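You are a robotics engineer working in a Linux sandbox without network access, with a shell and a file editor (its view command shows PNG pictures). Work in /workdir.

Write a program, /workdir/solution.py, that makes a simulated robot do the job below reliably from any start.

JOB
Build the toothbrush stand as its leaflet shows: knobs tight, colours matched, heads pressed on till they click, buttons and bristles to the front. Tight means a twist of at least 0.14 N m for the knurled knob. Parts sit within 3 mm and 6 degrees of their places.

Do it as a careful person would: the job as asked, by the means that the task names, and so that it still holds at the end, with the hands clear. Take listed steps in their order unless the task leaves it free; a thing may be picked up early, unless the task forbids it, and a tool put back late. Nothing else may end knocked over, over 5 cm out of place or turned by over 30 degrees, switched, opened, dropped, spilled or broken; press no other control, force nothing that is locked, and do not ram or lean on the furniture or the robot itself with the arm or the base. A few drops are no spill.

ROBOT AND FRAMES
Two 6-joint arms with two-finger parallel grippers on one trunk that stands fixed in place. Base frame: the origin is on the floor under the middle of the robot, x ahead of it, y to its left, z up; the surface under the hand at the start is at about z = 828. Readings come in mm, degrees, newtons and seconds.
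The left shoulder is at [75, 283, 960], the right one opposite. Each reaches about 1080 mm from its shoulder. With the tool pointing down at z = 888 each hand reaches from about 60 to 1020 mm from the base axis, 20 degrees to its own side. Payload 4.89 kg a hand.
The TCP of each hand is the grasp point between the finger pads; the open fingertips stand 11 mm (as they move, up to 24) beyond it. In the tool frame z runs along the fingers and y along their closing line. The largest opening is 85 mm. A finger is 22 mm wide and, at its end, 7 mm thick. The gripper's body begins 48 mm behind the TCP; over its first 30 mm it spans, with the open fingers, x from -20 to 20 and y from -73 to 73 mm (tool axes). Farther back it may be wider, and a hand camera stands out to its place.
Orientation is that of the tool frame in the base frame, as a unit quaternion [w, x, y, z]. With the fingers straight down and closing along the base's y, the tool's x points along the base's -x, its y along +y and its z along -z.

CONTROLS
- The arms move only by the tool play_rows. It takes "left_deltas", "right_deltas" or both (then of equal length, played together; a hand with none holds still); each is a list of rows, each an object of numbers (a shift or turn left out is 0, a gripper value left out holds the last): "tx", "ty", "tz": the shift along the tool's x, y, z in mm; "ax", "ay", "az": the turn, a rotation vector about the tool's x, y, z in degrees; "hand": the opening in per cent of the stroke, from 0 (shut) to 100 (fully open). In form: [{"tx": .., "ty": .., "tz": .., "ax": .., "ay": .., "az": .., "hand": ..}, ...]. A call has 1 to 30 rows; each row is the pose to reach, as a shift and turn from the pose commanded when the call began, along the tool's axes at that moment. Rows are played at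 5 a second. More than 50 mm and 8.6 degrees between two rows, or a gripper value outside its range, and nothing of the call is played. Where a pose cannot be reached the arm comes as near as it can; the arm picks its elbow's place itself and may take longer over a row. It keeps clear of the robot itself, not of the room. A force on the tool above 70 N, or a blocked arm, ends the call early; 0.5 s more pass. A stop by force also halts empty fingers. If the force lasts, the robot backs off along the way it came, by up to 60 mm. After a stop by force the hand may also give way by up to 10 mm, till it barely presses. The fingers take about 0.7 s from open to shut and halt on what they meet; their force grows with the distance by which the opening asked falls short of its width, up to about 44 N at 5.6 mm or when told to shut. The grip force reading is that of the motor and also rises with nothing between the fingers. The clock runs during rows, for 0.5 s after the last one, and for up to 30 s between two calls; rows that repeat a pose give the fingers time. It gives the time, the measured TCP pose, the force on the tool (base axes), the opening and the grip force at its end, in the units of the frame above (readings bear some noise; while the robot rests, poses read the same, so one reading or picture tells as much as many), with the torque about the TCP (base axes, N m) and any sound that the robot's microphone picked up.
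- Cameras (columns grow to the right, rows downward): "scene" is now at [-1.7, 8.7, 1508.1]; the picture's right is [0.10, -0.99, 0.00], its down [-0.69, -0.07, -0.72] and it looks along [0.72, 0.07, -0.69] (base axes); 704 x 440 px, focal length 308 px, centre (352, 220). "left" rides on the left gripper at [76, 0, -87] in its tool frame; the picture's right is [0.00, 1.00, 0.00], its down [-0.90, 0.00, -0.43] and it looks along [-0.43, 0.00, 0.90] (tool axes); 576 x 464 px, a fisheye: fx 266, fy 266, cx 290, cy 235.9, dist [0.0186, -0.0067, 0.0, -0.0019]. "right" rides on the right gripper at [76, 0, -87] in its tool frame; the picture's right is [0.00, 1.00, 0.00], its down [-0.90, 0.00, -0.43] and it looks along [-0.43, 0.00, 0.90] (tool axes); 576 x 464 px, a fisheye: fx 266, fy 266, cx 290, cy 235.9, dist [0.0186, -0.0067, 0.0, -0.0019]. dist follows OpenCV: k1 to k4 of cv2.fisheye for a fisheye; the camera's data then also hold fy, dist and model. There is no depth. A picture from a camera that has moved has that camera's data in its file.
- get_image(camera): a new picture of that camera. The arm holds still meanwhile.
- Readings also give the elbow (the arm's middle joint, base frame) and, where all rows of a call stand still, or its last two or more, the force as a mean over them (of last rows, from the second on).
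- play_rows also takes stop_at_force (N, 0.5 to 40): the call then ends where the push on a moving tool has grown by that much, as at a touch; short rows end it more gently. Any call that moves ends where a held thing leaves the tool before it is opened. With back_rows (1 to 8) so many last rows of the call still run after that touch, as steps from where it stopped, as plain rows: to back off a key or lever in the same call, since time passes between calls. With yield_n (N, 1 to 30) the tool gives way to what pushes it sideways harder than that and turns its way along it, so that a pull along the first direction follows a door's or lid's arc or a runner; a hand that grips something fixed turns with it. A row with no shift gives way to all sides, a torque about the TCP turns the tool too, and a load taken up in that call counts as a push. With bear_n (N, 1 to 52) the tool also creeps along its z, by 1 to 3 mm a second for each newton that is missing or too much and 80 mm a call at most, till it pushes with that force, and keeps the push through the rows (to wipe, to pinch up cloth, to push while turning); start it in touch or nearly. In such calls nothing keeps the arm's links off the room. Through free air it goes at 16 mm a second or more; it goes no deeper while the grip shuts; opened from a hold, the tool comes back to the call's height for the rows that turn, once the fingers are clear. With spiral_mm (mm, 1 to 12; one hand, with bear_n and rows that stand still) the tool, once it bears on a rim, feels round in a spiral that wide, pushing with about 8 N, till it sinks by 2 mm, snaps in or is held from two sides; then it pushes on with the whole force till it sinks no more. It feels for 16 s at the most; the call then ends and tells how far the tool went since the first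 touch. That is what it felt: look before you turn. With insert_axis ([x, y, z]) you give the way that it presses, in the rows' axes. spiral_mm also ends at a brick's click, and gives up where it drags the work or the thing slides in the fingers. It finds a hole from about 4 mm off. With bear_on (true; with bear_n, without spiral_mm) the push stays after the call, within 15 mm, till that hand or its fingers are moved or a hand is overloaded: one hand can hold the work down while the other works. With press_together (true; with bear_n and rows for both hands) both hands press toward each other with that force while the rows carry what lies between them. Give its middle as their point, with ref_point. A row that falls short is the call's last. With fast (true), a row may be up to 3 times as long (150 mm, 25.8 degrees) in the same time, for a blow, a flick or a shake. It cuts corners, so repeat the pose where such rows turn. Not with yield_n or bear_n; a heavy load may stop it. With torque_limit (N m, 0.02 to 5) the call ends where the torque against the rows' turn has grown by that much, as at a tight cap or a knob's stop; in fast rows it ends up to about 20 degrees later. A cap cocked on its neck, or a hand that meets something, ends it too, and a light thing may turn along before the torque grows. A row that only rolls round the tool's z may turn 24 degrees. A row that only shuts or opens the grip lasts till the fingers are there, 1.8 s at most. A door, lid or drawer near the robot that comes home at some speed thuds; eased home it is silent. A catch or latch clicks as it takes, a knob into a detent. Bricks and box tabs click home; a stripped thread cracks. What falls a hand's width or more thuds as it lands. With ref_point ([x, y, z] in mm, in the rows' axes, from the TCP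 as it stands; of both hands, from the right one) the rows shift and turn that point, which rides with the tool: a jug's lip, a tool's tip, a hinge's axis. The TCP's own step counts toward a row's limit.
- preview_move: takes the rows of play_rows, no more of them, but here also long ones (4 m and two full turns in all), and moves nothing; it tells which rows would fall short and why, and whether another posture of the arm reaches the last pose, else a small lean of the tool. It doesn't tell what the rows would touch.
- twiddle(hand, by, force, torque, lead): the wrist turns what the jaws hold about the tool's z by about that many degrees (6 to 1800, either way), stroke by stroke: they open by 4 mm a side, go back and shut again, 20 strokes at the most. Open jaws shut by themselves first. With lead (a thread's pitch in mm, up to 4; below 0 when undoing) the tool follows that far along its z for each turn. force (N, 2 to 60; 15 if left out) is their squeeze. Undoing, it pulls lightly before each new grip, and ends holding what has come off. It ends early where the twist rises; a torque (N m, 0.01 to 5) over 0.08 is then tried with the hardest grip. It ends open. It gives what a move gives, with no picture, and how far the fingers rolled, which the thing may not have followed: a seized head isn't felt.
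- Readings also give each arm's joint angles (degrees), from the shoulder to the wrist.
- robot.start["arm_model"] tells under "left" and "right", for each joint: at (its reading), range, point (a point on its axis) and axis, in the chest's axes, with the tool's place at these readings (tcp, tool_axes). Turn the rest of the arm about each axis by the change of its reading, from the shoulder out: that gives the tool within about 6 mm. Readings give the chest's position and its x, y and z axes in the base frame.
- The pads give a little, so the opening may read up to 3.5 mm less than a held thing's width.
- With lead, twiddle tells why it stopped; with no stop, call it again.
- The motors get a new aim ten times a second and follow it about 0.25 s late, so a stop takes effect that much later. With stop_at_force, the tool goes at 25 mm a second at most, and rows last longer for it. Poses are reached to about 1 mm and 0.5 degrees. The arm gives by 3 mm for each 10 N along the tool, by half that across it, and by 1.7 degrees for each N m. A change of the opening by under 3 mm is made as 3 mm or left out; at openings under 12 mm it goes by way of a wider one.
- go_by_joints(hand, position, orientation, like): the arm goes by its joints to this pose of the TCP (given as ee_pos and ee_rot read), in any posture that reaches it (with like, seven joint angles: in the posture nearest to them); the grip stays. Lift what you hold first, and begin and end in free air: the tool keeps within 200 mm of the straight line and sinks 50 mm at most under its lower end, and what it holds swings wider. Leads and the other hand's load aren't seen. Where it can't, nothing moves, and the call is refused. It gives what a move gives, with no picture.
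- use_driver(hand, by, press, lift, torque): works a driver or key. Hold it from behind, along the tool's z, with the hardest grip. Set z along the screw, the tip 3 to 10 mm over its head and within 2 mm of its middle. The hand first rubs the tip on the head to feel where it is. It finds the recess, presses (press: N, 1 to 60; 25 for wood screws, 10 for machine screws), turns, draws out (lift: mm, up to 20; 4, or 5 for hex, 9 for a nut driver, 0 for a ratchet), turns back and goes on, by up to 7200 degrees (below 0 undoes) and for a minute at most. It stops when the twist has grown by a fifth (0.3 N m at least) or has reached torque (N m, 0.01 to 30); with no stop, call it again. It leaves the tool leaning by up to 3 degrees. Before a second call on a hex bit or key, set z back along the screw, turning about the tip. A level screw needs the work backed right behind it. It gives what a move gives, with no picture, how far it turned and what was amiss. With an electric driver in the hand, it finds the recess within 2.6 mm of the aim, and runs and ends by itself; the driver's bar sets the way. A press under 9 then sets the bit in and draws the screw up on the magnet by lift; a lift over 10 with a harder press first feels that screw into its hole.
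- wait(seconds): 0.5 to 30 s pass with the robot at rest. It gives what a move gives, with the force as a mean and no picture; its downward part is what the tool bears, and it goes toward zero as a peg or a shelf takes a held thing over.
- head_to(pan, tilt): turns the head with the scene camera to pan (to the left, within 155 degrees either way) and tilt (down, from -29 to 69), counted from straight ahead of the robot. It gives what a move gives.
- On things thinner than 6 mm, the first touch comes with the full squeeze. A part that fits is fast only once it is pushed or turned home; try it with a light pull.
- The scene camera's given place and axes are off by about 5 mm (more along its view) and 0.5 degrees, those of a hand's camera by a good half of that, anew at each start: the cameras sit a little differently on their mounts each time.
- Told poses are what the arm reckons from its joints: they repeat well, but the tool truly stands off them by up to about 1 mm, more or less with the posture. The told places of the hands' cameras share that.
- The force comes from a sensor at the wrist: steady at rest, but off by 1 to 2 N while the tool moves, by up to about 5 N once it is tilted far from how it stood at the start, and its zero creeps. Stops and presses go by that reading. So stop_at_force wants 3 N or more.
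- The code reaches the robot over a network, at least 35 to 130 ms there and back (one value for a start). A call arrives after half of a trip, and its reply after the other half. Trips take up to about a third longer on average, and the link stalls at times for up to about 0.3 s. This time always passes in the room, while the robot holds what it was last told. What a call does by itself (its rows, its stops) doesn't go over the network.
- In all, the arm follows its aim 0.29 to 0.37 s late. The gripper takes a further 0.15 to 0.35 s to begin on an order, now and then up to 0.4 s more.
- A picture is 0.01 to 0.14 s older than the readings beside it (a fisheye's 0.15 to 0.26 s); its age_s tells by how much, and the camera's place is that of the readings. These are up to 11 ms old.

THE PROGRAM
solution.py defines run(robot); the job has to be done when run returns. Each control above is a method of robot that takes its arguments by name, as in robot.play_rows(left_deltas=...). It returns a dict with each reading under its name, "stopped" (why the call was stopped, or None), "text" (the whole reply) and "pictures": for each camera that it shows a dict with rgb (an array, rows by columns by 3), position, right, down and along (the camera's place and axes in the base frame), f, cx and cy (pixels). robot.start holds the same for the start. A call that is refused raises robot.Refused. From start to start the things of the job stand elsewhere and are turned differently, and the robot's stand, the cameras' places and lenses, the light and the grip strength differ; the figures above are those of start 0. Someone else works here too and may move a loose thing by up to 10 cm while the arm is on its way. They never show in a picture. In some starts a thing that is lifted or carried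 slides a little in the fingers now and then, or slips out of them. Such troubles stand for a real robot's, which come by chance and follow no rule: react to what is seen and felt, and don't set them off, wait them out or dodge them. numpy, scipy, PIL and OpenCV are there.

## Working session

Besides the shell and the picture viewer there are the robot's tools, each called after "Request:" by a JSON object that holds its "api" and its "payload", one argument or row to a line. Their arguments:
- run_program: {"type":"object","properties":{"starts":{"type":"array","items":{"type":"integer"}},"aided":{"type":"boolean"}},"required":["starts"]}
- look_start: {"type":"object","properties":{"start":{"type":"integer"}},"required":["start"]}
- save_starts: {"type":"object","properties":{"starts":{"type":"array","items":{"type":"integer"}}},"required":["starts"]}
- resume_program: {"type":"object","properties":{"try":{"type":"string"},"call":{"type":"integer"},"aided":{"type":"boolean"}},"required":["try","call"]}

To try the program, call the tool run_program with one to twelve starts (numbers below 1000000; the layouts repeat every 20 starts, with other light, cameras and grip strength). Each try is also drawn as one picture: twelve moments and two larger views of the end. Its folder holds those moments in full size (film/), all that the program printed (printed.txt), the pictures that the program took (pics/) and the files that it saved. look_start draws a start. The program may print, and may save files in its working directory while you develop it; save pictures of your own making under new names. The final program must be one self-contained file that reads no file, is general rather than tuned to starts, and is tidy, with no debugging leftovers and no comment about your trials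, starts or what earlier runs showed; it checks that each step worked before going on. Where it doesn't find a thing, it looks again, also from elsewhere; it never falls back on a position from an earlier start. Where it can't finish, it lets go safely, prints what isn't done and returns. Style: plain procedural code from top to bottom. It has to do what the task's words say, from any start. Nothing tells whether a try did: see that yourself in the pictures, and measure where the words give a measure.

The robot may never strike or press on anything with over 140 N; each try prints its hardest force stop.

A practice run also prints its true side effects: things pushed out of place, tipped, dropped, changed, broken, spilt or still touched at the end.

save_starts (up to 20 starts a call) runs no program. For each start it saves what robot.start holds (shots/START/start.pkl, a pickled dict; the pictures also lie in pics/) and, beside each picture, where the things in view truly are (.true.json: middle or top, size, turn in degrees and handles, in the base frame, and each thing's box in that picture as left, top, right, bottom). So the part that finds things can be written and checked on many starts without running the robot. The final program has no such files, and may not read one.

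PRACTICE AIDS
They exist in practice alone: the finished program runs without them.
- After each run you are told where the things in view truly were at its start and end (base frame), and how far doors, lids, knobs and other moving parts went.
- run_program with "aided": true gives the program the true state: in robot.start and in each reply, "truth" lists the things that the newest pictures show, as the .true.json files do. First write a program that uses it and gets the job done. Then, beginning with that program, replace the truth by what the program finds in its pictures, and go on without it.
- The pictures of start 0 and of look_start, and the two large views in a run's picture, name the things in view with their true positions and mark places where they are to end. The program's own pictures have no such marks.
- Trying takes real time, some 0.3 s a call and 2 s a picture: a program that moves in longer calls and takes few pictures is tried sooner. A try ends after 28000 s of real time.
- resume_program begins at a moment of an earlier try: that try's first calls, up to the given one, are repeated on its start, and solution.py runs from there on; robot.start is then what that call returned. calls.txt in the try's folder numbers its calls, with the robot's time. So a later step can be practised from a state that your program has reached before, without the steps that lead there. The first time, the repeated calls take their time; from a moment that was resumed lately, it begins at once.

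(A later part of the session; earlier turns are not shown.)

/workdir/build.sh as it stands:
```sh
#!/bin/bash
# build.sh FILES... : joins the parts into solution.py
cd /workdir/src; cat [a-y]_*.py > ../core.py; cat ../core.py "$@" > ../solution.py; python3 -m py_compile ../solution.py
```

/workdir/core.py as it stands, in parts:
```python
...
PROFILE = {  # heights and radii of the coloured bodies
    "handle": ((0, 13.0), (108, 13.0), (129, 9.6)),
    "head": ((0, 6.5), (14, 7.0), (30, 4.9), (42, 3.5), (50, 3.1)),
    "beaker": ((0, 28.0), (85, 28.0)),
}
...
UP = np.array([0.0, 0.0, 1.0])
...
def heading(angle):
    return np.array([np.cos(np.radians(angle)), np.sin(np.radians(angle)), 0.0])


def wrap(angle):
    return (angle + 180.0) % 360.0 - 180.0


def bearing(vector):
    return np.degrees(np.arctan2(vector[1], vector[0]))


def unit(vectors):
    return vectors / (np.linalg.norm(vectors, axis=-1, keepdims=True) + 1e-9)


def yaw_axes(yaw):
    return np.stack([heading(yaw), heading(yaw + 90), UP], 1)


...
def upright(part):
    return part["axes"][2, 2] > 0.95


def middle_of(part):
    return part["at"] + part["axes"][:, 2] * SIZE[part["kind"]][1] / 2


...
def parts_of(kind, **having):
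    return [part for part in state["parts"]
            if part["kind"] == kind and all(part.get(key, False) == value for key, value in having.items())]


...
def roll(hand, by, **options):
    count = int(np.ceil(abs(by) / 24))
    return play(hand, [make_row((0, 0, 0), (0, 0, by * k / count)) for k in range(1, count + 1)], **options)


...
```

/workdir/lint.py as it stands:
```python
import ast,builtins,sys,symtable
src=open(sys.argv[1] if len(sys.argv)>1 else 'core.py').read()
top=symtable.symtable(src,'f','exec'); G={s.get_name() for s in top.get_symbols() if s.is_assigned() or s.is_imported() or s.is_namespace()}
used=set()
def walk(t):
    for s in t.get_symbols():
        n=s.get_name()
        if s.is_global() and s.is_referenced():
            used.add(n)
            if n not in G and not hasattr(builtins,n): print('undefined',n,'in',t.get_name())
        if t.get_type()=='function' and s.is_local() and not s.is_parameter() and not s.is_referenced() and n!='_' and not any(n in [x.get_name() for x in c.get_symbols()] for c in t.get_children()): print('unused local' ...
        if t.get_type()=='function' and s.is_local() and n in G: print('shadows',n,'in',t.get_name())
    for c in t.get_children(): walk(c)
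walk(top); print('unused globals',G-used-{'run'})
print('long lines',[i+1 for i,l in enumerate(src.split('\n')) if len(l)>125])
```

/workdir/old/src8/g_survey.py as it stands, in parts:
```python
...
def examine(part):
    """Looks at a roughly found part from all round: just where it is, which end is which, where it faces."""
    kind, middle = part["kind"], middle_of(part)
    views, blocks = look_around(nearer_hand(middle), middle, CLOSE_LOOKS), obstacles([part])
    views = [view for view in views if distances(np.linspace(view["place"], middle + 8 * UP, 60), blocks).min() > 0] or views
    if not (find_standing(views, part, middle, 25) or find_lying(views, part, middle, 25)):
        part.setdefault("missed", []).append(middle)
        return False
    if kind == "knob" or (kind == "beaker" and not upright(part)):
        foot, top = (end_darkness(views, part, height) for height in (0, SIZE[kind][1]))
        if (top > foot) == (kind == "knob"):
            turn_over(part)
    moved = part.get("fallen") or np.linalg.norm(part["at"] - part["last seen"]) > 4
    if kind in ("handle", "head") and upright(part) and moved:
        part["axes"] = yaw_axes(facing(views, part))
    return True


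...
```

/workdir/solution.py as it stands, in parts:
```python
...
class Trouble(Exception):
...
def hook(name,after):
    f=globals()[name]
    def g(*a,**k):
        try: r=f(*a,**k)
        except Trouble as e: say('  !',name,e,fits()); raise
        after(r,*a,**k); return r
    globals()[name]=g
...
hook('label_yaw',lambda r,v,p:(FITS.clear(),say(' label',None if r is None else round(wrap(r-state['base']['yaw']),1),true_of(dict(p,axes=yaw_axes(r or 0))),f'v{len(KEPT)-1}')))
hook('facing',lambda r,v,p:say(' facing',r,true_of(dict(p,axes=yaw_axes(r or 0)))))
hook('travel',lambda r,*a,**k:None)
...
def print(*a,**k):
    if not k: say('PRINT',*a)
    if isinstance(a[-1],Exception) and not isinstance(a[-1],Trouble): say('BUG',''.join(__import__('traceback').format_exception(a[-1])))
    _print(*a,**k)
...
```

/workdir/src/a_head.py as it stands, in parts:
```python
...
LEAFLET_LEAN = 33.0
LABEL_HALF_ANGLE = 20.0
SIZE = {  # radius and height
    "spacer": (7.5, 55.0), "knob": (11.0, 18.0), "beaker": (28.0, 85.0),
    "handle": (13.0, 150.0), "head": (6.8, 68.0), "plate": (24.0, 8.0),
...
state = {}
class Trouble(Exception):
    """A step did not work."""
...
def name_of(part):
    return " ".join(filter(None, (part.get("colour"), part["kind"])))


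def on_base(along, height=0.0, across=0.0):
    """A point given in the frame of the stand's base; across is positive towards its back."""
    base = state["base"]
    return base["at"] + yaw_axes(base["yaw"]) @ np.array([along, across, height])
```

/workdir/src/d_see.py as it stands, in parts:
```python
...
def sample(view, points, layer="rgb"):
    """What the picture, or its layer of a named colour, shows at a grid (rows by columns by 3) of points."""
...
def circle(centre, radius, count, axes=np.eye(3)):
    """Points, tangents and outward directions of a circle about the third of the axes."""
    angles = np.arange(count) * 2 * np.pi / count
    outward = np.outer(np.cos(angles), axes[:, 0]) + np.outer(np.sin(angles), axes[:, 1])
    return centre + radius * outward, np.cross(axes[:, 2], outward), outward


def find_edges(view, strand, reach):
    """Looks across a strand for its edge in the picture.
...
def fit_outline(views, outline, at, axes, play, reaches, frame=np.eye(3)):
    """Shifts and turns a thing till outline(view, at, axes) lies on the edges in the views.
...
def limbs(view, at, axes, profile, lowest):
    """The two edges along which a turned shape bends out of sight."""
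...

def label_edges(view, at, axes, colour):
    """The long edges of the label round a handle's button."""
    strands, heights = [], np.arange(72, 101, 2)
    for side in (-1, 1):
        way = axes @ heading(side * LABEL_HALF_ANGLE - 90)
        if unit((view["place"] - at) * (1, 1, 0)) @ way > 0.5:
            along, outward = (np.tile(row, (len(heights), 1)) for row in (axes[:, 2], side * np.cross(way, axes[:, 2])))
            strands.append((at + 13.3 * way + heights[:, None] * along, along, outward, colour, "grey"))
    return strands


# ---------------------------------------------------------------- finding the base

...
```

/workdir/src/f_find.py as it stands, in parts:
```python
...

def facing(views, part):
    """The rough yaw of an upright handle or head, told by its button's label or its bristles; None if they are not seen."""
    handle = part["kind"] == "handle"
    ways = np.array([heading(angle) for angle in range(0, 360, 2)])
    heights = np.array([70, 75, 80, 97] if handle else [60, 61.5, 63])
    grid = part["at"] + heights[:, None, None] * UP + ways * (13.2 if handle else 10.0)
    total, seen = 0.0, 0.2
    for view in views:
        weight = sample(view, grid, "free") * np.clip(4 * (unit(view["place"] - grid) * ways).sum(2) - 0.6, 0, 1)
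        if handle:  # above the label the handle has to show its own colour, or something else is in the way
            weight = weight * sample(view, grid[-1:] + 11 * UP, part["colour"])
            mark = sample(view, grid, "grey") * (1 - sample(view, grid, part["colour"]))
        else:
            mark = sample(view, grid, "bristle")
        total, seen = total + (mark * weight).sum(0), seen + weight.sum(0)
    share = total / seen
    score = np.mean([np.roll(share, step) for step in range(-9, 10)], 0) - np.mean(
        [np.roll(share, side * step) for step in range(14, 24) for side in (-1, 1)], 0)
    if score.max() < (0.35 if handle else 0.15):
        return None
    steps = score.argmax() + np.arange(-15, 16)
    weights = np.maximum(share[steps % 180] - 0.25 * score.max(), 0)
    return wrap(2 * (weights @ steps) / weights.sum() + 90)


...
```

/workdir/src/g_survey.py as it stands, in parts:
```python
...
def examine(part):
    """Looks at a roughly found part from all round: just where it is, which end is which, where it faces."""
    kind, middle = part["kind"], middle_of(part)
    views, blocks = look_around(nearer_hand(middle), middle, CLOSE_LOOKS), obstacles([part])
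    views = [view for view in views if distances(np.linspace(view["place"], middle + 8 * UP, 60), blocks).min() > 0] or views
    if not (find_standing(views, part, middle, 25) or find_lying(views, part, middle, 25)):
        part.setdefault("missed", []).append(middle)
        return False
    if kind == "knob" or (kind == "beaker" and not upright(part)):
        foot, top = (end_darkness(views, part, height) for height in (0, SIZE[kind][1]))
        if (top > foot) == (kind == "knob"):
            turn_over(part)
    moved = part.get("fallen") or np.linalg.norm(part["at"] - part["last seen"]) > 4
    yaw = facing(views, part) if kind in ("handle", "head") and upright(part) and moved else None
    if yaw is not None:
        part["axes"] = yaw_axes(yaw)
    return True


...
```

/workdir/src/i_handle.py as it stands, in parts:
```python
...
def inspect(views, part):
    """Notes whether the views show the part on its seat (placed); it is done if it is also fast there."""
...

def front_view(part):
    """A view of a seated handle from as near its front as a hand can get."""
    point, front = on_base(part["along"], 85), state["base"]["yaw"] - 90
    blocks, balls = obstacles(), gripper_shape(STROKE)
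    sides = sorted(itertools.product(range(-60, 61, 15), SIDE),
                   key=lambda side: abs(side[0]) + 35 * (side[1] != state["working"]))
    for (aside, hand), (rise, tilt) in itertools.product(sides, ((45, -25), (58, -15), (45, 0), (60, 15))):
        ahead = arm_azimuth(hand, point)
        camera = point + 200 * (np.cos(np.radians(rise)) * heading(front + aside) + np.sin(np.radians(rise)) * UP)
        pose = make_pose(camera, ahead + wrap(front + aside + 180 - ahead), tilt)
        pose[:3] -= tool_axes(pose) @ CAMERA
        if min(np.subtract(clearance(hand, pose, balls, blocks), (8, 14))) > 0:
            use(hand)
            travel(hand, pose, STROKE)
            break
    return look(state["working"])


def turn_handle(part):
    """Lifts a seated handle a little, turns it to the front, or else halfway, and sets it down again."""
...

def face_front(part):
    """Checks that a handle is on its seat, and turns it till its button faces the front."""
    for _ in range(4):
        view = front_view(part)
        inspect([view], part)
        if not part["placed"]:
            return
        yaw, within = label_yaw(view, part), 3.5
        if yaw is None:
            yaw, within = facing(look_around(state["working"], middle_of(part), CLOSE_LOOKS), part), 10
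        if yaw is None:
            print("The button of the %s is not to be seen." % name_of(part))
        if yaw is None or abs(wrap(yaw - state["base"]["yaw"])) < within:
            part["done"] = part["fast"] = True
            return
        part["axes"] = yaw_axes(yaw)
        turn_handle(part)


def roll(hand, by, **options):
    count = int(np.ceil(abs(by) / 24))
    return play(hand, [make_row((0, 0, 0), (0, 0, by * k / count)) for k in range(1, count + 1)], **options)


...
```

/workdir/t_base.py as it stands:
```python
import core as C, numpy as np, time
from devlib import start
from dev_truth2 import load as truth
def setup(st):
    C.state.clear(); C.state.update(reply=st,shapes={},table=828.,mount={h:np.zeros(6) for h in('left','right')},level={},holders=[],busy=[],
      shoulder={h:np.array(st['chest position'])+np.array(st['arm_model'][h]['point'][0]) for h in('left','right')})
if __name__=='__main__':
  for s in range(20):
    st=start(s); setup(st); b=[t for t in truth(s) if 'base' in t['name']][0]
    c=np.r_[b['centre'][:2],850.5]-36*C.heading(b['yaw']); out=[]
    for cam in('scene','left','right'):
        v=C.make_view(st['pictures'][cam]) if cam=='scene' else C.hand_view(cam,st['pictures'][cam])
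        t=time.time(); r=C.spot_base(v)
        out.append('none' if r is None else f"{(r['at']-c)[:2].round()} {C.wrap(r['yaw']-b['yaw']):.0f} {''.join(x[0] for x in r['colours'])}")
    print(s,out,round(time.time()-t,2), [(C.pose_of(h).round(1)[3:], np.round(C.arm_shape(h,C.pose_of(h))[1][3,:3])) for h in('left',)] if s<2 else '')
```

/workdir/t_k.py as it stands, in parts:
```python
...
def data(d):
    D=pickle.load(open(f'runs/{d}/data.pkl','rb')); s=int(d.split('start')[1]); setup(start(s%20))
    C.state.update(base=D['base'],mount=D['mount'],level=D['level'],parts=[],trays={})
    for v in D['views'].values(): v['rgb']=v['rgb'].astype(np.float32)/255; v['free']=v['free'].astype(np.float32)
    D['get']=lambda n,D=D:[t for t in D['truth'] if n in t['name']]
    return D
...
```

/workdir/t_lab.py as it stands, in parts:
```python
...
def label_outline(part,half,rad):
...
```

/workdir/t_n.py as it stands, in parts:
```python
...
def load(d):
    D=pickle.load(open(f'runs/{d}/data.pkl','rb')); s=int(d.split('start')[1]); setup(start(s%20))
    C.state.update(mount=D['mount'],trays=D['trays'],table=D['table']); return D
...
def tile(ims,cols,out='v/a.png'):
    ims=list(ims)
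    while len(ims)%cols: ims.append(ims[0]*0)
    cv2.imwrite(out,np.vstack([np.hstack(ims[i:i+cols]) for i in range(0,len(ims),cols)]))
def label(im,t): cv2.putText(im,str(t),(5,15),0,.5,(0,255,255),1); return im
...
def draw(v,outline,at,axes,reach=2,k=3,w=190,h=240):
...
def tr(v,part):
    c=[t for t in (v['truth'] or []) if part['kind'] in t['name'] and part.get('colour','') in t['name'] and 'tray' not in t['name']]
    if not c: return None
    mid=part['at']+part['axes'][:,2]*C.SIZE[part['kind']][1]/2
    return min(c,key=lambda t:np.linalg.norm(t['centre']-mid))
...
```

View /workdir/v/b.png

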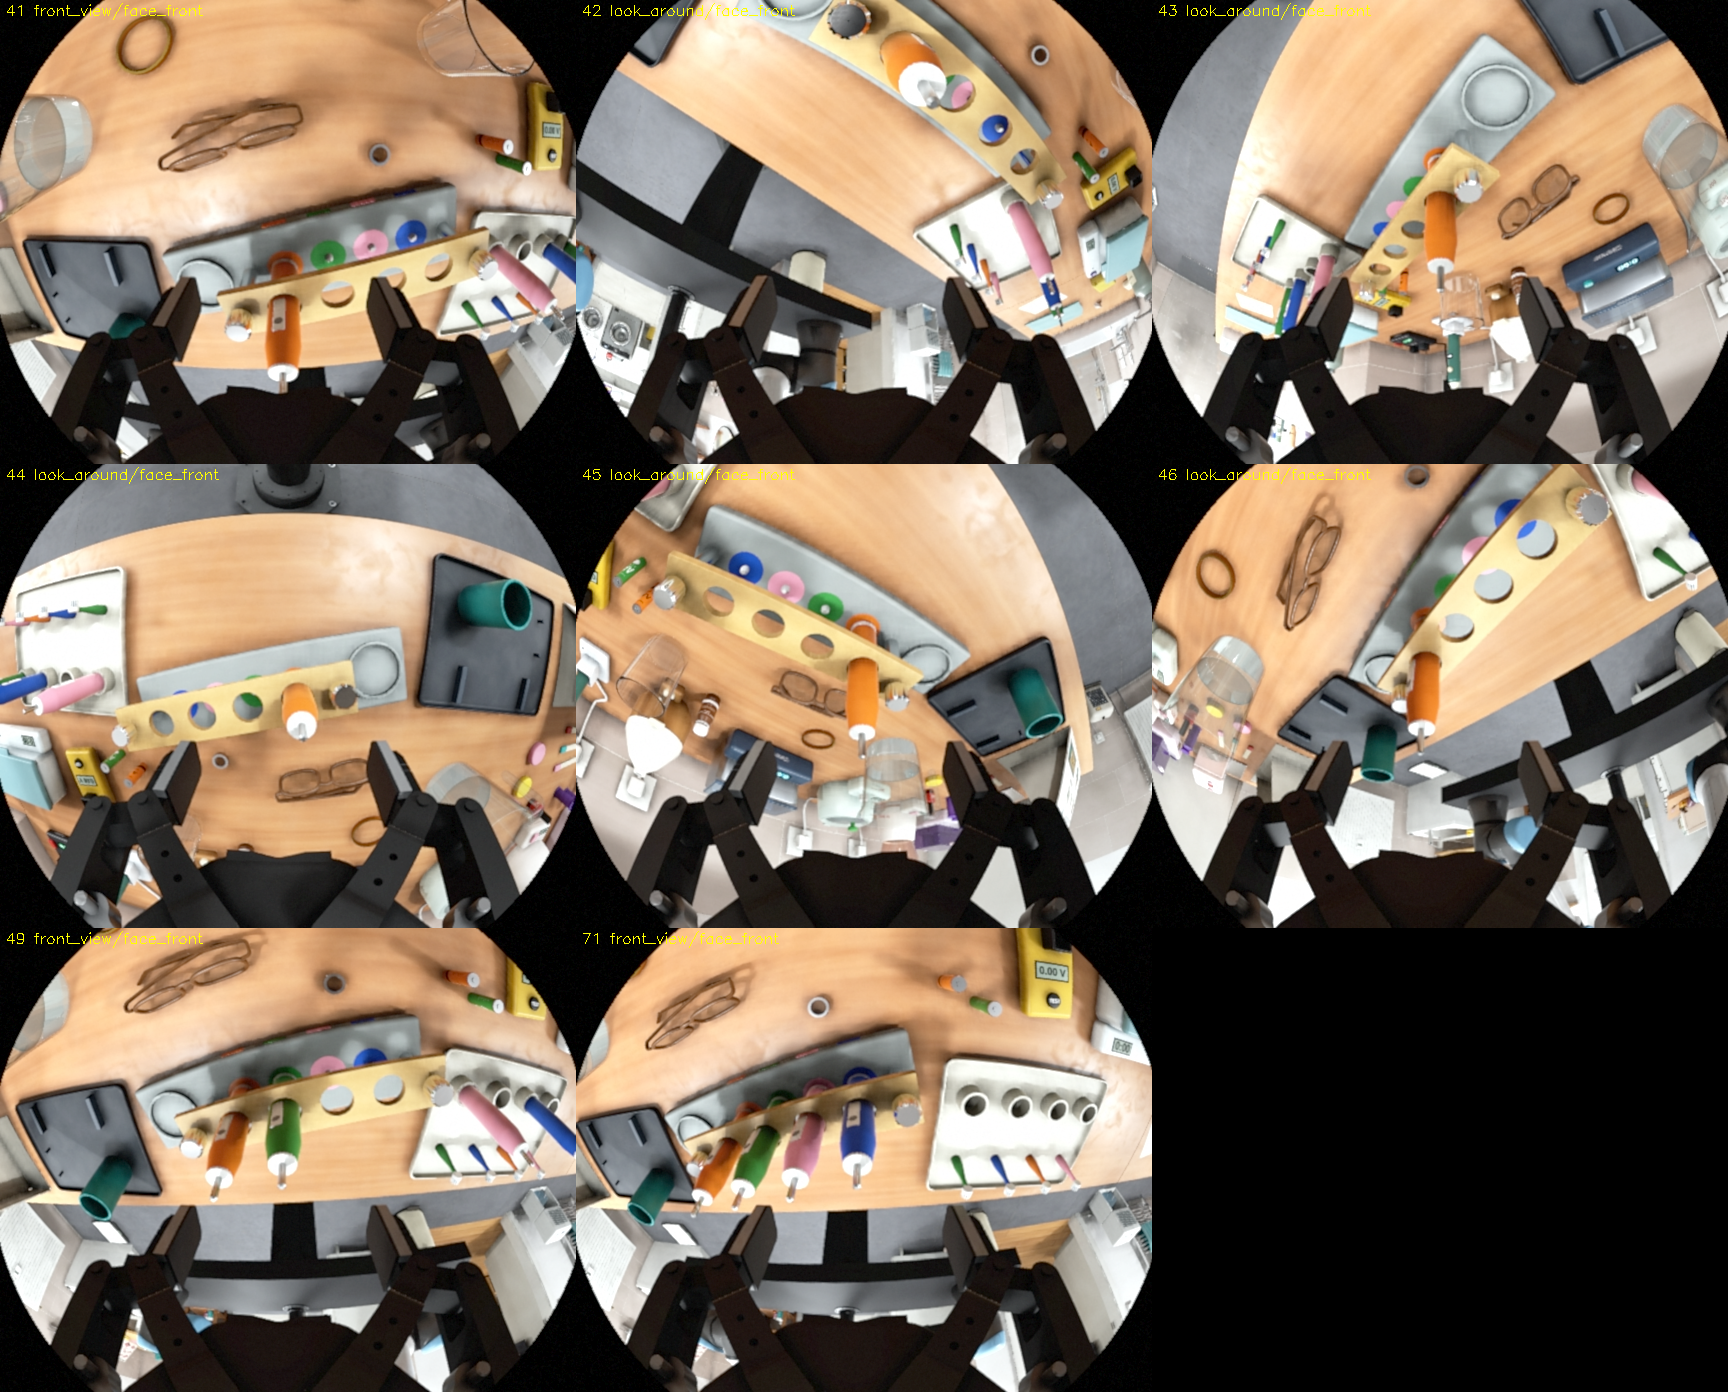

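```bash
cd /workdir && python3 - <<'EOF'
def sub(f,a,b):
    s=open(f).read(); assert s.count(a)==1,(f,a,s.count(a)); open(f,'w').write(s.replace(a,b))
s=open('src/f_find.py').read()
i=s.index('def facing(views, part):')
s=s[:i]+'''def bristle_yaw(views, part):
    """The yaw of an upright head; None if the views do not show its bristles."""
    ways = np.array([heading(angle) for angle in range(0, 360, 2)])
    grid = part["at"] + np.array([60, 61.5, 63])[:, None, None] * UP + 10 * ways
    total, seen = 0.0, 0.2
    for view in views:
        weight = sample(view, grid, "free") * np.clip(4 * (unit(view["place"] - grid) * ways).sum(2) - 0.6, 0, 1)
        total, seen = total + (sample(view, grid, "bristle") * weight).sum(0), seen + weight.sum(0)
    share = total / seen
    score = np.mean([np.roll(share, step) for step in range(-9, 10)], 0) - np.mean(
        [np.roll(share, side * step) for step in range(14, 24) for side in (-1, 1)], 0)
    if score.max() < 0.15:
        return None
    steps = score.argmax() + np.arange(-15, 16)
    weights = np.maximum(share[steps % 180] - 0.25 * score.max(), 0)
    return wrap(2 * (weights @ steps) / weights.sum() + 90)


def label_yaw(views, part):
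    """The yaw of an upright handle; None if the views do not show the edges of the label round its button."""
    colour = part["colour"]

    def outline(view, at, axes):
        return [limbs(view, at, axes, PROFILE["handle"], 66) + (colour, None)] + label_edges(view, at, axes, colour)

    best, most = None, 12
    for view, turn in itertools.product(views, range(-45, 46, 15)):
        axes = yaw_axes(bearing(view["place"] - part["at"]) + 90 + turn)
        at, axes, _, _ = fit_outline([view], outline, part["at"], axes, (1.5, 1.5, 0, 0.5, 0.5, 15), (3, 2, 1.2))
        count = fit_outline([view], lambda *seen: label_edges(*seen, colour), at, axes, np.zeros(6), (1.2,))[3]
        if count > most:
            best, most = bearing(axes[:, 0]), count
    return best
'''
open('src/f_find.py','w').write(s)
sub('src/d_see.py','along, outward, colour, "grey"))','along, outward, colour, None))')
sub('src/g_survey.py','''    yaw = facing(views, part) if kind in ("handle", "head") and upright(part) and moved else None
    if yaw is not None:
        part["axes"] = yaw_axes(yaw)
''','''    if kind in ("handle", "head") and upright(part) and moved:
        yaw = (label_yaw if kind == "handle" else bristle_yaw)(views, part)
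        part["axes"] = part["axes"] if yaw is None else yaw_axes(yaw)
''')
EOF
./build.sh dev.txt && cat > t_lab2.py <<'EOF'
from t_n import *
import glob,os
S=[]
for d in sorted(glob.glob('runs/0[12]*')):
    d=d[5:]
    if d<'016' or not os.path.exists(f'runs/{d}/data.pkl'): continue
    D=load(d)
    for n,k in enumerate(D['views']):
        if not k['truth'] or not k['base'] or (d=='020_start53' and n>60): continue
        v=None
        for i,p in enumerate(k['parts']):
            if p['kind']=='handle' and 'at' in p and not p.get('held') and C.upright(p):
                t=tr(k,p)
                if t is None or np.linalg.norm(t['centre']-C.middle_of(p))>4: continue
                off=k['place']-p['at']-85*C.UP; a=C.wrap(C.bearing(off)-t['yaw']+90); el=np.degrees(np.arcsin(off[2]/np.linalg.norm(off)))
                own=i==k['part'] and k['tag'].split('/')[-1] in('face_front','examine')
                if own or (np.linalg.norm(off)<240 and 35<el<62):
                    v=v or view(D,n); f=C.label_yaw([v],p)
                    S.append((d,n,p['colour'],own,a,el,np.linalg.norm(off),np.nan if f is None else C.wrap(f-t['yaw'])))
for own in (True,False):
  for lo,hi in((0,15),(15,30),(30,45),(45,60),(60,90),(90,181)):
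    E=np.array([s[-1] for s in S if lo<=abs(s[4])<hi and s[3]==own]); g=abs(E)<8
    print(own,lo,hi,len(E),'seen',g.sum(),'false',(abs(E)>=8).sum(),'rms',np.sqrt((E[g]**2).mean()).round(1) if g.any() else 0,'max',abs(E[g]).max().round(1) if g.any() else 0)
for s in [s for s in S if s[3] and ((abs(s[4])<30 and not abs(s[-1])<2.2) or abs(s[-1])>8)][:14]: print(s[:3],np.round(s[4:],1))
EOF
time python3 t_lab2.py
```

```text
True 0 15 18 seen 15 false 1 rms 1.1 max 3.3
True 15 30 5 seen 4 false 0 rms 1.0 max 1.5
True 30 45 4 seen 3 false 0 rms 0.7 max 0.9
True 45 60 5 seen 4 false 0 rms 1.6 max 2.4
True 60 90 7 seen 5 false 1 rms 2.7 max 4.4
True 90 181 27 seen 0 false 5 rms 0 max 0
False 0 15 16 seen 15 false 0 rms 0.8 max 1.4
False 15 30 38 seen 32 false 1 rms 0.8 max 1.6
False 30 45 32 seen 28 false 0 rms 1.4 max 3.2
False 45 60 23 seen 21 false 0 rms 1.8 max 3.7
False 60 90 100 seen 40 false 9 rms 3.7 max 7.7
False 90 181 64 seen 0 false 6 rms 0 max 0
('020_start47', 60, 'blue') [ 10.6  78.5 193.7  61.7]
('022_start90', 55, 'orange') [  4.8  78.9 204.2   nan]
('023_start95', 44, 'blue') [  2.6  77.5 202.3   nan]
('023_start95', 58, 'green') [-122.4   77.6  202.7  -68. ]
('023_start98', 44, 'orange') [175.4  73.2 212.7  97.6]
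('023_start98', 52, 'green') [163.1  75.2 210.5  88.8]
('023_start98', 60, 'pink') [-134.    77.4  208.2  -58.9]
('023_start98', 62, 'pink') [  1.7  42.5 219.4  -3.3]
('023_start98', 63, 'pink') [-22.2  57.5 206.9   nan]
('023_start98', 65, 'pink') [118.5  42.3 220.   58.9]
('023_start99', 63, 'orange') [-78.4  43.3 209.7 -10.1]
real	0m23.093s
user	0m22.427s
sys	0m0.584s
```

```bash
cd /workdir && cat > t_y.py <<'EOF'
from t_n import *
ims=[]
for d,n,col in (('023_start98',62,'pink'),('023_start98',63,'pink'),('023_start98',41,'orange'),('023_start98',49,'green'),('023_start98',71,'blue'),('023_start99',63,'orange')):
    D=load(d); v=view(D,n); p=C.parts_of('handle',colour=col)[0]; t=tr(v,p)
    o=lambda view,at,axes:[C.limbs(view, at, axes, C.PROFILE["handle"], 66) + (col, None)] + C.label_edges(view, at, axes, col)
    at,ax,sh,c=C.fit_outline([v],o,p['at'],C.yaw_axes(t['yaw']),(1.5,1.5,0,.5,.5,15),(3,2,1.2))
    ims.append(draw(v,o,at,ax,1.2,5,140,220)); print(sh,c,C.bearing(ax[:,0])-t['yaw'])
    g=np.array([[at+13.3*C.heading(t['yaw']-90+a)+78*C.UP for a in (-45,-30,0,30,45)]]); print(cv2.cvtColor(C.sample(v,g),cv2.COLOR_RGB2HSV)[0].round(2).tolist().__repr__()[:0],np.round(cv2.cvtColor(C.sample(v,g),cv2.COLOR_RGB2HSV)[0].astype(float),2).tolist())
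tile(ims,6)
EOF
python3 t_y.py
```

```text
0.7714285714285715 54 -2.923460554890127
 [[353.44, 0.43, 0.76], [354.21, 0.43, 0.69], [34.35, 0.15, 0.71], [3.71, 0.61, 0.45], [6.57, 0.63, 0.45]]
0.4857142857142857 34 -0.3038909307147861
 [[2.75, 0.56, 0.47], [4.83, 0.63, 0.41], [28.25, 0.39, 0.41], [12.23, 0.55, 0.46], [22.91, 0.51, 0.48]]
0.9285714285714286 65 0.2866850049699252
 [[19.17, 0.97, 0.53], [16.08, 0.96, 0.45], [29.66, 0.34, 0.52], [19.01, 0.93, 0.51], [22.8, 0.74, 0.7]]
0.5857142857142857 41 1.5725434364877913
 [[93.13, 0.8, 0.2], [87.34, 0.85, 0.16], [28.92, 0.37, 0.46], [53.45, 0.64, 0.27], [44.04, 0.5, 0.42]]
0.6428571428571429 45 1.0905669012340553
 [[230.41, 0.72, 0.24], [234.85, 0.69, 0.17], [29.31, 0.33, 0.52], [284.84, 0.24, 0.17], [349.61, 0.19, 0.28]]
0.7818181818181819 43 -5.007523854793291
 [[14.18, 0.95, 0.31], [16.75, 0.81, 0.32], [27.78, 0.48, 0.42], [23.72, 0.43, 0.49], [15.2, 0.77, 0.39]]
```

View /workdir/v/a.png

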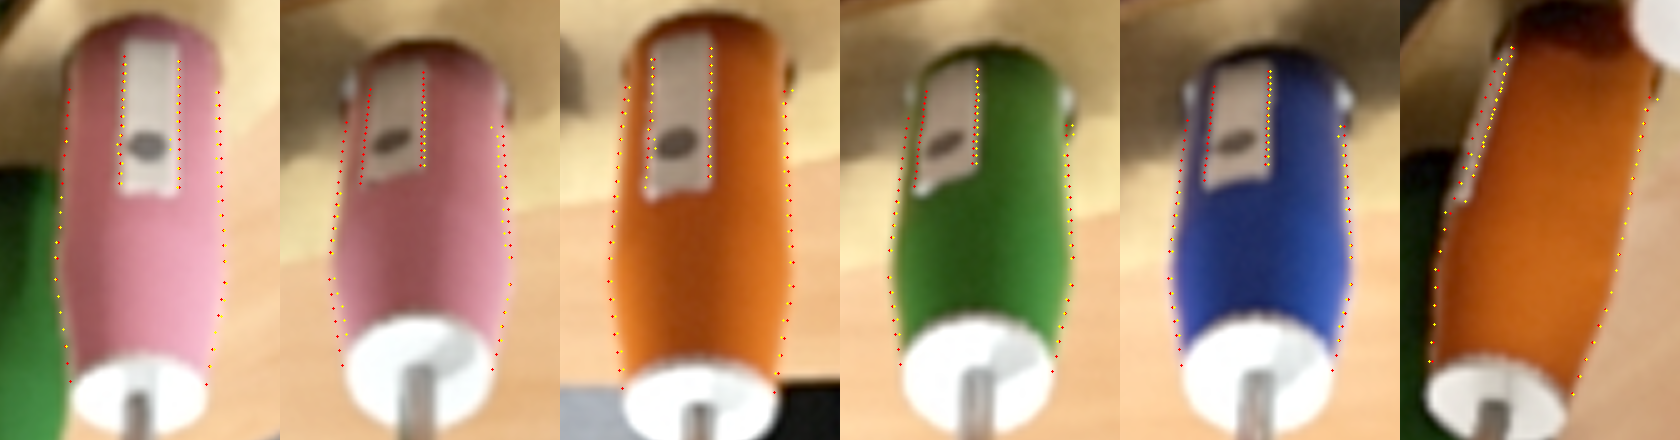

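```bash
cd /workdir && python3 - <<'EOF'
s=open('src/d_see.py').read()
i=s.index('def label_edges'); j=s.index('# ---------------------------------------------------------------- finding the base')
s=s[:i]+'''def label_outline(view, at, axes):
    """A handle's button, and the long edges of the light label round it."""
    strands = [circle(at + axes @ BUTTON_AT, BUTTON_RADIUS, 14, axes[:, [2, 0, 1]]) + ("dark", None)]
    heights = np.arange(72, 101, 2)
    for side in (-1, 1):
        way = axes @ heading(side * LABEL_HALF_ANGLE - 90)
        if unit((view["place"] - at) * (1, 1, 0)) @ way > 0.5:
            along, outward = (np.tile(row, (len(heights), 1)) for row in (axes[:, 2], side * np.cross(way, axes[:, 2])))
            strands.append((at + 13.3 * way + heights[:, None] * along, along, outward, "dark", None))
    return strands


'''+s[j:]
open('src/d_see.py','w').write(s)
s=open('src/a_head.py').read()
s=s.replace('LABEL_HALF_ANGLE = 20.0\n','LABEL_HALF_ANGLE = 20.0\nBUTTON_AT, BUTTON_RADIUS = (0.0, -13.5, 92.0), 3.0\n'); open('src/a_head.py','w').write(s)
s=open('src/f_find.py').read()
i=s.index('def label_yaw')
s=s[:i]+'''def label_yaw(views, part):
    """The yaw of an upright handle; None if the views do not show its button and label."""
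    def outline(*seen):
        return [limbs(*seen, PROFILE["handle"], 66) + (part["colour"], None)] + label_outline(*seen)

    best, most = None, 20
    for view, turn in itertools.product(views, range(-45, 46, 15)):
        sight = unit(view["place"] - middle_of(part))
        if sight[2] < 0.92:
            at, axes, _, _ = fit_outline([view], outline, part["at"], yaw_axes(bearing(sight) + 90 + turn),
                                         (1.5, 1.5, 1.5, 0.5, 0.5, 15), (2.5, 2, 1.2))
            count = fit_outline([view], label_outline, at, axes, np.zeros(6), (1.2,))[3]
            if count > most and -axes[:, 1] @ heading(bearing(sight)) > 0.6:
                best, most = bearing(axes[:, 0]), count
    return best
'''
open('src/f_find.py','w').write(s)
EOF
./build.sh dev.txt && cat > t_y.py <<'EOF'
from t_n import *
ims=[]
for d,n,col in (('023_start98',62,'pink'),('023_start98',63,'pink'),('023_start98',41,'orange'),('023_start98',49,'green'),('023_start95',48,'blue'),('023_start96',52,'pink'),('023_start99',55,'green')):
    D=load(d); v=view(D,n); p=C.parts_of('handle',colour=col)[0]; t=tr(v,p)
    o=lambda view,at,axes:[C.limbs(view, at, axes, C.PROFILE["handle"], 66) + (col, None)] + C.label_outline(view, at, axes)
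    at,ax,sh,c=C.fit_outline([v],o,p['at'],C.yaw_axes(t['yaw']),(1.5,1.5,1.5,.5,.5,15),(2.5,2,1.2))
    s=C.label_outline(v,at,ax); e=[C.find_edges(v,x,1.2) for x in s]
    ims.append(draw(v,o,at,ax,1.2,6,130,230)); print(round(sh,2),c,round(C.bearing(ax[:,0])-t['yaw'],1),(at-p['at']).round(1),[(int(x[2].sum()),round(x[1][x[2]].mean(),2)) for x in e if x[2].any()])
tile(ims,7)
EOF
python3 t_y.py; python3 t_lab2.py
```

```text
0.86 72 -2.6 [-0.6  0.4  0.5] [(14, np.float64(0.2)), (15, np.float64(0.23)), (15, np.float64(0.33))]
0.76 64 -2.1 [-0.6  0.3  0.1] [(14, np.float64(0.19)), (15, np.float64(0.02)), (12, np.float64(0.13))]
0.93 78 -0.3 [-0.8  0.2  0.6] [(14, np.float64(0.33)), (15, np.float64(-0.04)), (15, np.float64(0.0))]
0.85 71 0.1 [-0.3  0.7 -0.1] [(14, np.float64(0.2)), (15, np.float64(0.12)), (15, np.float64(-0.07))]
0.98 82 0.4 [ 0.7 -0.6  0.4] [(14, np.float64(0.17)), (15, np.float64(0.05)), (15, np.float64(0.02))]
0.94 79 -0.7 [ 0.   0.4 -0.3] [(14, np.float64(0.21)), (15, np.float64(0.19)), (15, np.float64(0.3))]
0.98 82 0.3 [ 0.4 -0.1  0.2] [(14, np.float64(0.21)), (15, np.float64(0.1)), (15, np.float64(0.08))]
True 0 15 18 seen 15 false 0 rms 0.9 max 2.8
True 15 30 5 seen 5 false 0 rms 1.1 max 2.1
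True 30 45 4 seen 4 false 0 rms 2.4 max 4.7
True 45 60 5 seen 3 false 0 rms 2.0 max 3.1
True 60 90 7 seen 0 false 0 rms 0 max 0
True 90 181 27 seen 0 false 0 rms 0 max 0
False 0 15 16 seen 15 false 0 rms 0.7 max 1.4
False 15 30 38 seen 33 false 0 rms 0.7 max 1.8
False 30 45 32 seen 29 false 0 rms 1.2 max 3.0
False 45 60 23 seen 10 false 0 rms 1.5 max 2.6
False 60 90 100 seen 0 false 9 rms 0 max 0
False 90 181 64 seen 0 false 0 rms 0 max 0
('020_start47', 60, 'blue') [ 10.6  78.5 193.7   nan]
('022_start90', 55, 'orange') [  4.8  78.9 204.2   nan]
('023_start95', 44, 'blue') [  2.6  77.5 202.3   nan]
('023_start98', 62, 'pink') [  1.7  42.5 219.4  -2.8]
```

View /workdir/v/a.png

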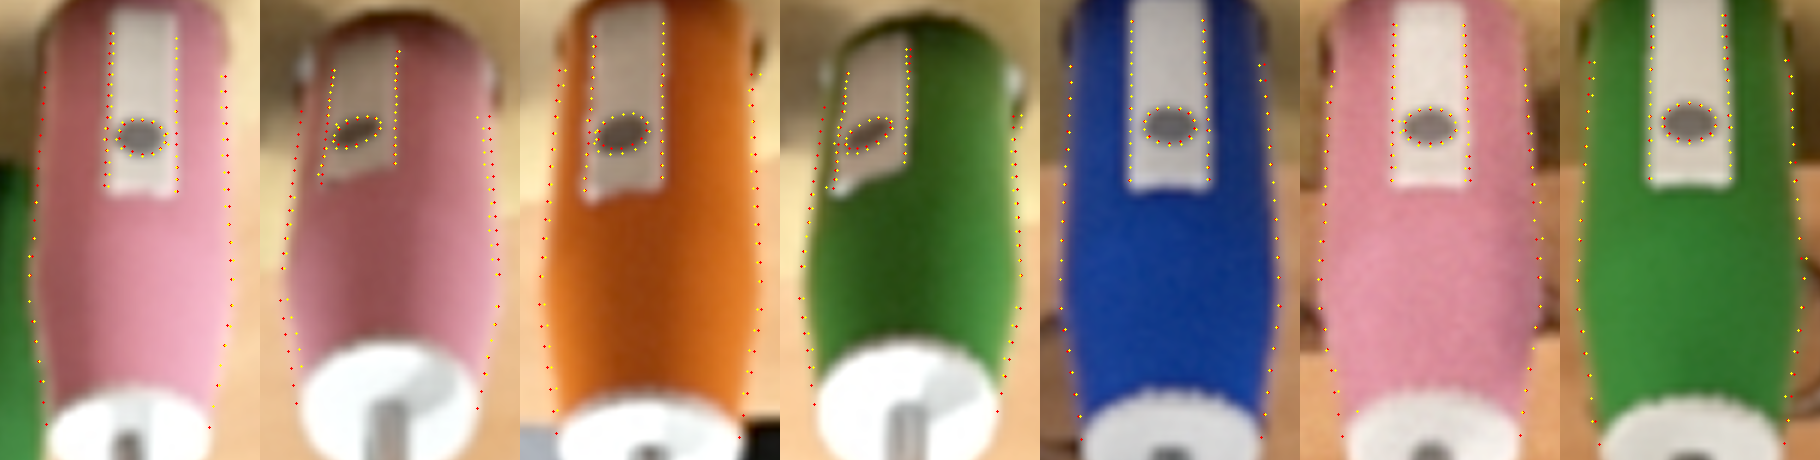

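```bash
cd /workdir && python3 - <<'EOF'
def sub(f,a,b):
    s=open(f).read(); assert s.count(a)==1,(f,a,s.count(a)); open(f,'w').write(s.replace(a,b))
sub('src/a_head.py','(0.0, -13.5, 92.0), 3.0','(0.0, -13.5, 92.0), 3.2')
f='src/i_handle.py'
sub(f,'''def front_view(part):
    """A view of a seated handle from as near its front as a hand can get."""
    point, front = on_base(part["along"], 85), state["base"]["yaw"] - 90
''','''def side_view(part, turn):
    """A view of a seated handle from as near as a hand can get to the side that lies so far round from the front."""
    point, way = on_base(part["along"], 85), state["base"]["yaw"] - 90 + turn
''')
sub(f,'heading(front + aside)','heading(way + aside)')
sub(f,'wrap(front + aside + 180 - ahead)','wrap(way + aside + 180 - ahead)')
s=open(f).read()
i=s.index('def face_front'); j=s.index('def roll(')
s=s[:i]+'''def face_front(part):
    """Checks that a handle is on its seat, and turns it till its button faces the front."""
    for _ in range(4):
        view = side_view(part, 0)
        inspect([view], part)
        if not part["placed"]:
            return
        yaw = label_yaw([view], part)
        for turn in (72, 144, -144, -72):
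            if yaw is None:
                yaw = label_yaw([side_view(part, turn)], part)
        if yaw is None:
            raise Trouble("the button of the %s is not to be seen" % name_of(part))
        if abs(wrap(yaw - state["base"]["yaw"])) < 3.3:
            part["done"] = part["fast"] = True
            return
        part["axes"] = yaw_axes(yaw)
        turn_handle(part)


'''+s[j:]
open(f,'w').write(s)
sub('src/dev.txt',"hook('facing',","hook('bristle_yaw',")
s=open('t_mock.py').read(); open('t_mock.py','w').write(s)
EOF
./build.sh dev.txt; python3 lint.py | tail -1
sed -n '/DROPPED.*head/,/inspect .* head/p' runs/023_start96/out.txt | cut -c1-175; echo; sed -n '/DROPPED.*head/,/inspect .* head/p' runs/023_start99/out.txt | cut -c1-175 | head -70
```

```text
long lines []
 494.5 DROPPED pink head [702.5, -50.0, 1092.8, 1.9, -10.1] F=[0.1, -0.9, -0.1] op=0.0 [([704.0, -50.0, 857.0], -177.0, 90)]
 494.5   ! travel dev drop 
 494.5 PRINT Mishap: dev drop
 494.5 RECOVER [702.5, -50.0, 1092.8, 1.9, -10.1] F=[0.1, -0.9, -0.1] op=0.0
 509.8  find pink head True [728.9, 71.8, 913.9] err [24.9, 121.8, 90.9] yaw 88.9 lean 0.0/90 0.34(59) 0.39(67) 0.32(55) 0.26(45) 0.27(46) 0.32(55) v65
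 533.7  find pink head False [728.9, 71.8, 913.9] err [24.9, 121.8, 90.9] yaw 88.9 lean 0.0/90 0.19(44) 0.24(56) 0.26(60) 0.21(49) 0.19(43) 0.13(29) v70
 533.7  lying pink head False [728.9, 71.8, 913.9]  err [24.9, 121.8, 90.9] yaw 88.9 lean 0.0/90 0.20(47) 0.18(42) v70
 533.7  examined False err [24.9, 121.8, 90.9] yaw 88.9 lean 0.0/90 [0.0, -0.0, 1.0]
 533.7  lying pink head True [693.8, -84.1, 858.6] [0.31, 0.95, 0.0] err [0.2, -1.7, 1.7] yaw -20.9 lean 90.0/90 0.48(82) 0.89(154) v70
 559.8  find pink head False [693.8, -84.1, 858.6] err [0.2, -1.7, 1.7] yaw -20.9 lean 90.0/90 0.32(74) 0.33(76) 0.19(43) 0.25(58) 0.20(46) 0.22(50) v75
 559.8  lying pink head True [694.5, -83.9, 857.5] [0.3, 0.95, 0.01] err [0.8, -1.5, 0.7] yaw -20.5 lean 89.7/90 0.38(89) 0.81(187) v75
 559.8  examined True err [0.8, -1.5, 0.7] yaw -20.5 lean 89.7/90 [0.3, 0.95, 0.01]
 559.8  plan None
 559.8  plan ('right', [695.0, -83.0, 876.0, -108.0, 55.0], -60, [612.0, -0.0, 839.0], -90)
 576.5  took True [694.8, -82.9, 876.4, -107.5, 55.4] F=[-2.1, -1.0, 1.4] op=13.2
 583.5  down 4 N left 10.9 [611.1, 1.3, 854.7, -60.2, 54.8] F=[-1.9, 0.0, 2.2] op=13.2
 598.0  find pink head True [727.7, 71.8, 913.9] err [134.7, 41.8, 112.9] yaw -89.2 lean 0.0/90 0.35(60) 0.43(75) 0.38(65) 0.37(63) 0.25(44) 0.35(61) v78
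 621.8  find pink head False [727.7, 71.8, 913.9] err [134.7, 41.8, 112.9] yaw -89.2 lean 0.0/90 0.20(45) 0.24(56) 0.21(49) 0.12(27) 0.20(47) 0.21(49) v83
 621.8  lying pink head False [727.7, 71.8, 913.9]  err [134.7, 41.8, 112.9] yaw -89.2 lean 0.0/90 0.21(48) 0.09(21) v83
 621.8  examined False err [134.7, 41.8, 112.9] yaw -89.2 lean 0.0/90 [0.0, 0.0, 1.0]
 621.8  lying pink head True [612.1, -0.2, 836.9] [-0.49, 0.87, 0.01] err [2.5, -0.6, 2.3] yaw -89.8 lean 89.3/90 0.97(168) 0.46(80) v83
 646.9  find pink head False [612.1, -0.2, 836.9] err [2.5, -0.6, 2.3] yaw -89.8 lean 89.3/90 0.23(65) 0.16(46) 0.23(67) 0.18(52) 0.19(55) 0.13(38) v88
 646.9  lying pink head True [612.2, -0.1, 836.6] [-0.48, 0.87, -0.01] err [2.7, -0.4, 1.1] yaw -90.0 lean 90.8/90 0.90(258) 0.38(108) v88
 646.9  examined True err [2.7, -0.4, 1.1] yaw -90.0 lean 90.8/90 [-0.48, 0.87, -0.01]
 646.9  plan ('left', [597.0, 28.0, 857.0, -61.0, -35.0], -75, [562.0, -0.0, 828.0], 0)
 659.1  took True [596.4, 27.8, 857.7, -61.0, -34.9] F=[0.8, 0.0, 0.0] op=13.2
 667.4  down 4 N left 12.4 [566.8, -20.8, 858.2, -75.1, 56.0] F=[-1.1, 1.9, 2.1] op=13.2
 683.3  find pink head True [560.0, 1.7, 828.4] err [2.0, 0.7, 0.4] yaw -89.8 lean 0.0/0 0.76(131) 0.80(138) 0.77(134) 0.27(45) 0.18(32) 0.31(52) v91
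 704.6  find pink head True [560.4, 2.3, 828.4] err [2.4, 1.3, 0.4] yaw -89.8 lean 0.0/0 0.74(167) 0.73(166) 0.72(164) 0.71(161) 0.72(163) v96
 704.6  facing -69.16400059068428 err [2.4, 1.3, 0.4] yaw 5.8 lean 0.0/0
 704.6  examined True err [2.4, 1.3, 0.4] yaw 5.8 lean 0.0/0 [0.0, 0.0, 1.0]
 704.6  plan ('left', [560.0, 2.0, 884.0, 21.0, 0.0], 3, [738.0, 82.0, 994.0], 0)
 715.6  took True [560.1, 1.7, 884.6, 20.8, 0.1] F=[0.8, 0.4, 0.1] op=13.2
 721.2  stand True [738.8, 58.8, 850.9] -86.93 0.35(66)
 721.2  grip [0.3, 0.4, 57.9] err [1.3, 0.4, -1.1] yaw 3.7 lean 0.3/1 0.75(43) v97
 721.2  aim [-0.9, 0.3, -0.0] 0.80(61)
 724.9  poise miss [0.4, -0.2, 0.2] [736.4, 81.1, 1061.6, 3.3, -0.4] F=[0.6, -0.1, 0.2] op=13.2
 726.7  down 4 N left 1.5 [736.7, 81.0, 1050.3, 3.3, -0.5] F=[0.3, -0.2, 0.3] op=13.2
 729.8     > play_rows ['heard: snap']
 731.1  pressed [736.8, 80.6, 1036.1, 3.3, -0.7] F=[1.4, -0.4, 2.8] op=13.2
 734.7  inspect pink head True True [-1.5, 0.1, -13.0] err [1.1, 0.3, 0.9] yaw 1.1 lean 0.0/0 z -14.6 0.67(38) v98

 572.9 DROPPED green head [755.2, 99.3, 1068.6, 1.9, -0.2] F=[0.7, 0.3, -0.1] op=0.0 [([651.0, -2.0, 835.0], -143.0, 90)]
 572.9   ! travel dev drop 
 572.9 PRINT Mishap: dev drop
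 572.9 RECOVER [755.2, 99.3, 1068.6, 1.9, -0.2] F=[0.7, 0.3, -0.1] op=0.0
 581.2  stand True [753.9, 121.4, 849.6] -88.23 0.46(86) 0.46(86)
 587.4  inspect green head False False [0.3, 0.5, 19.4] err [103.6, 101.3, 211.0] yaw 55.3 lean 0.4/90 z 0.0 0.00(0) v75
```

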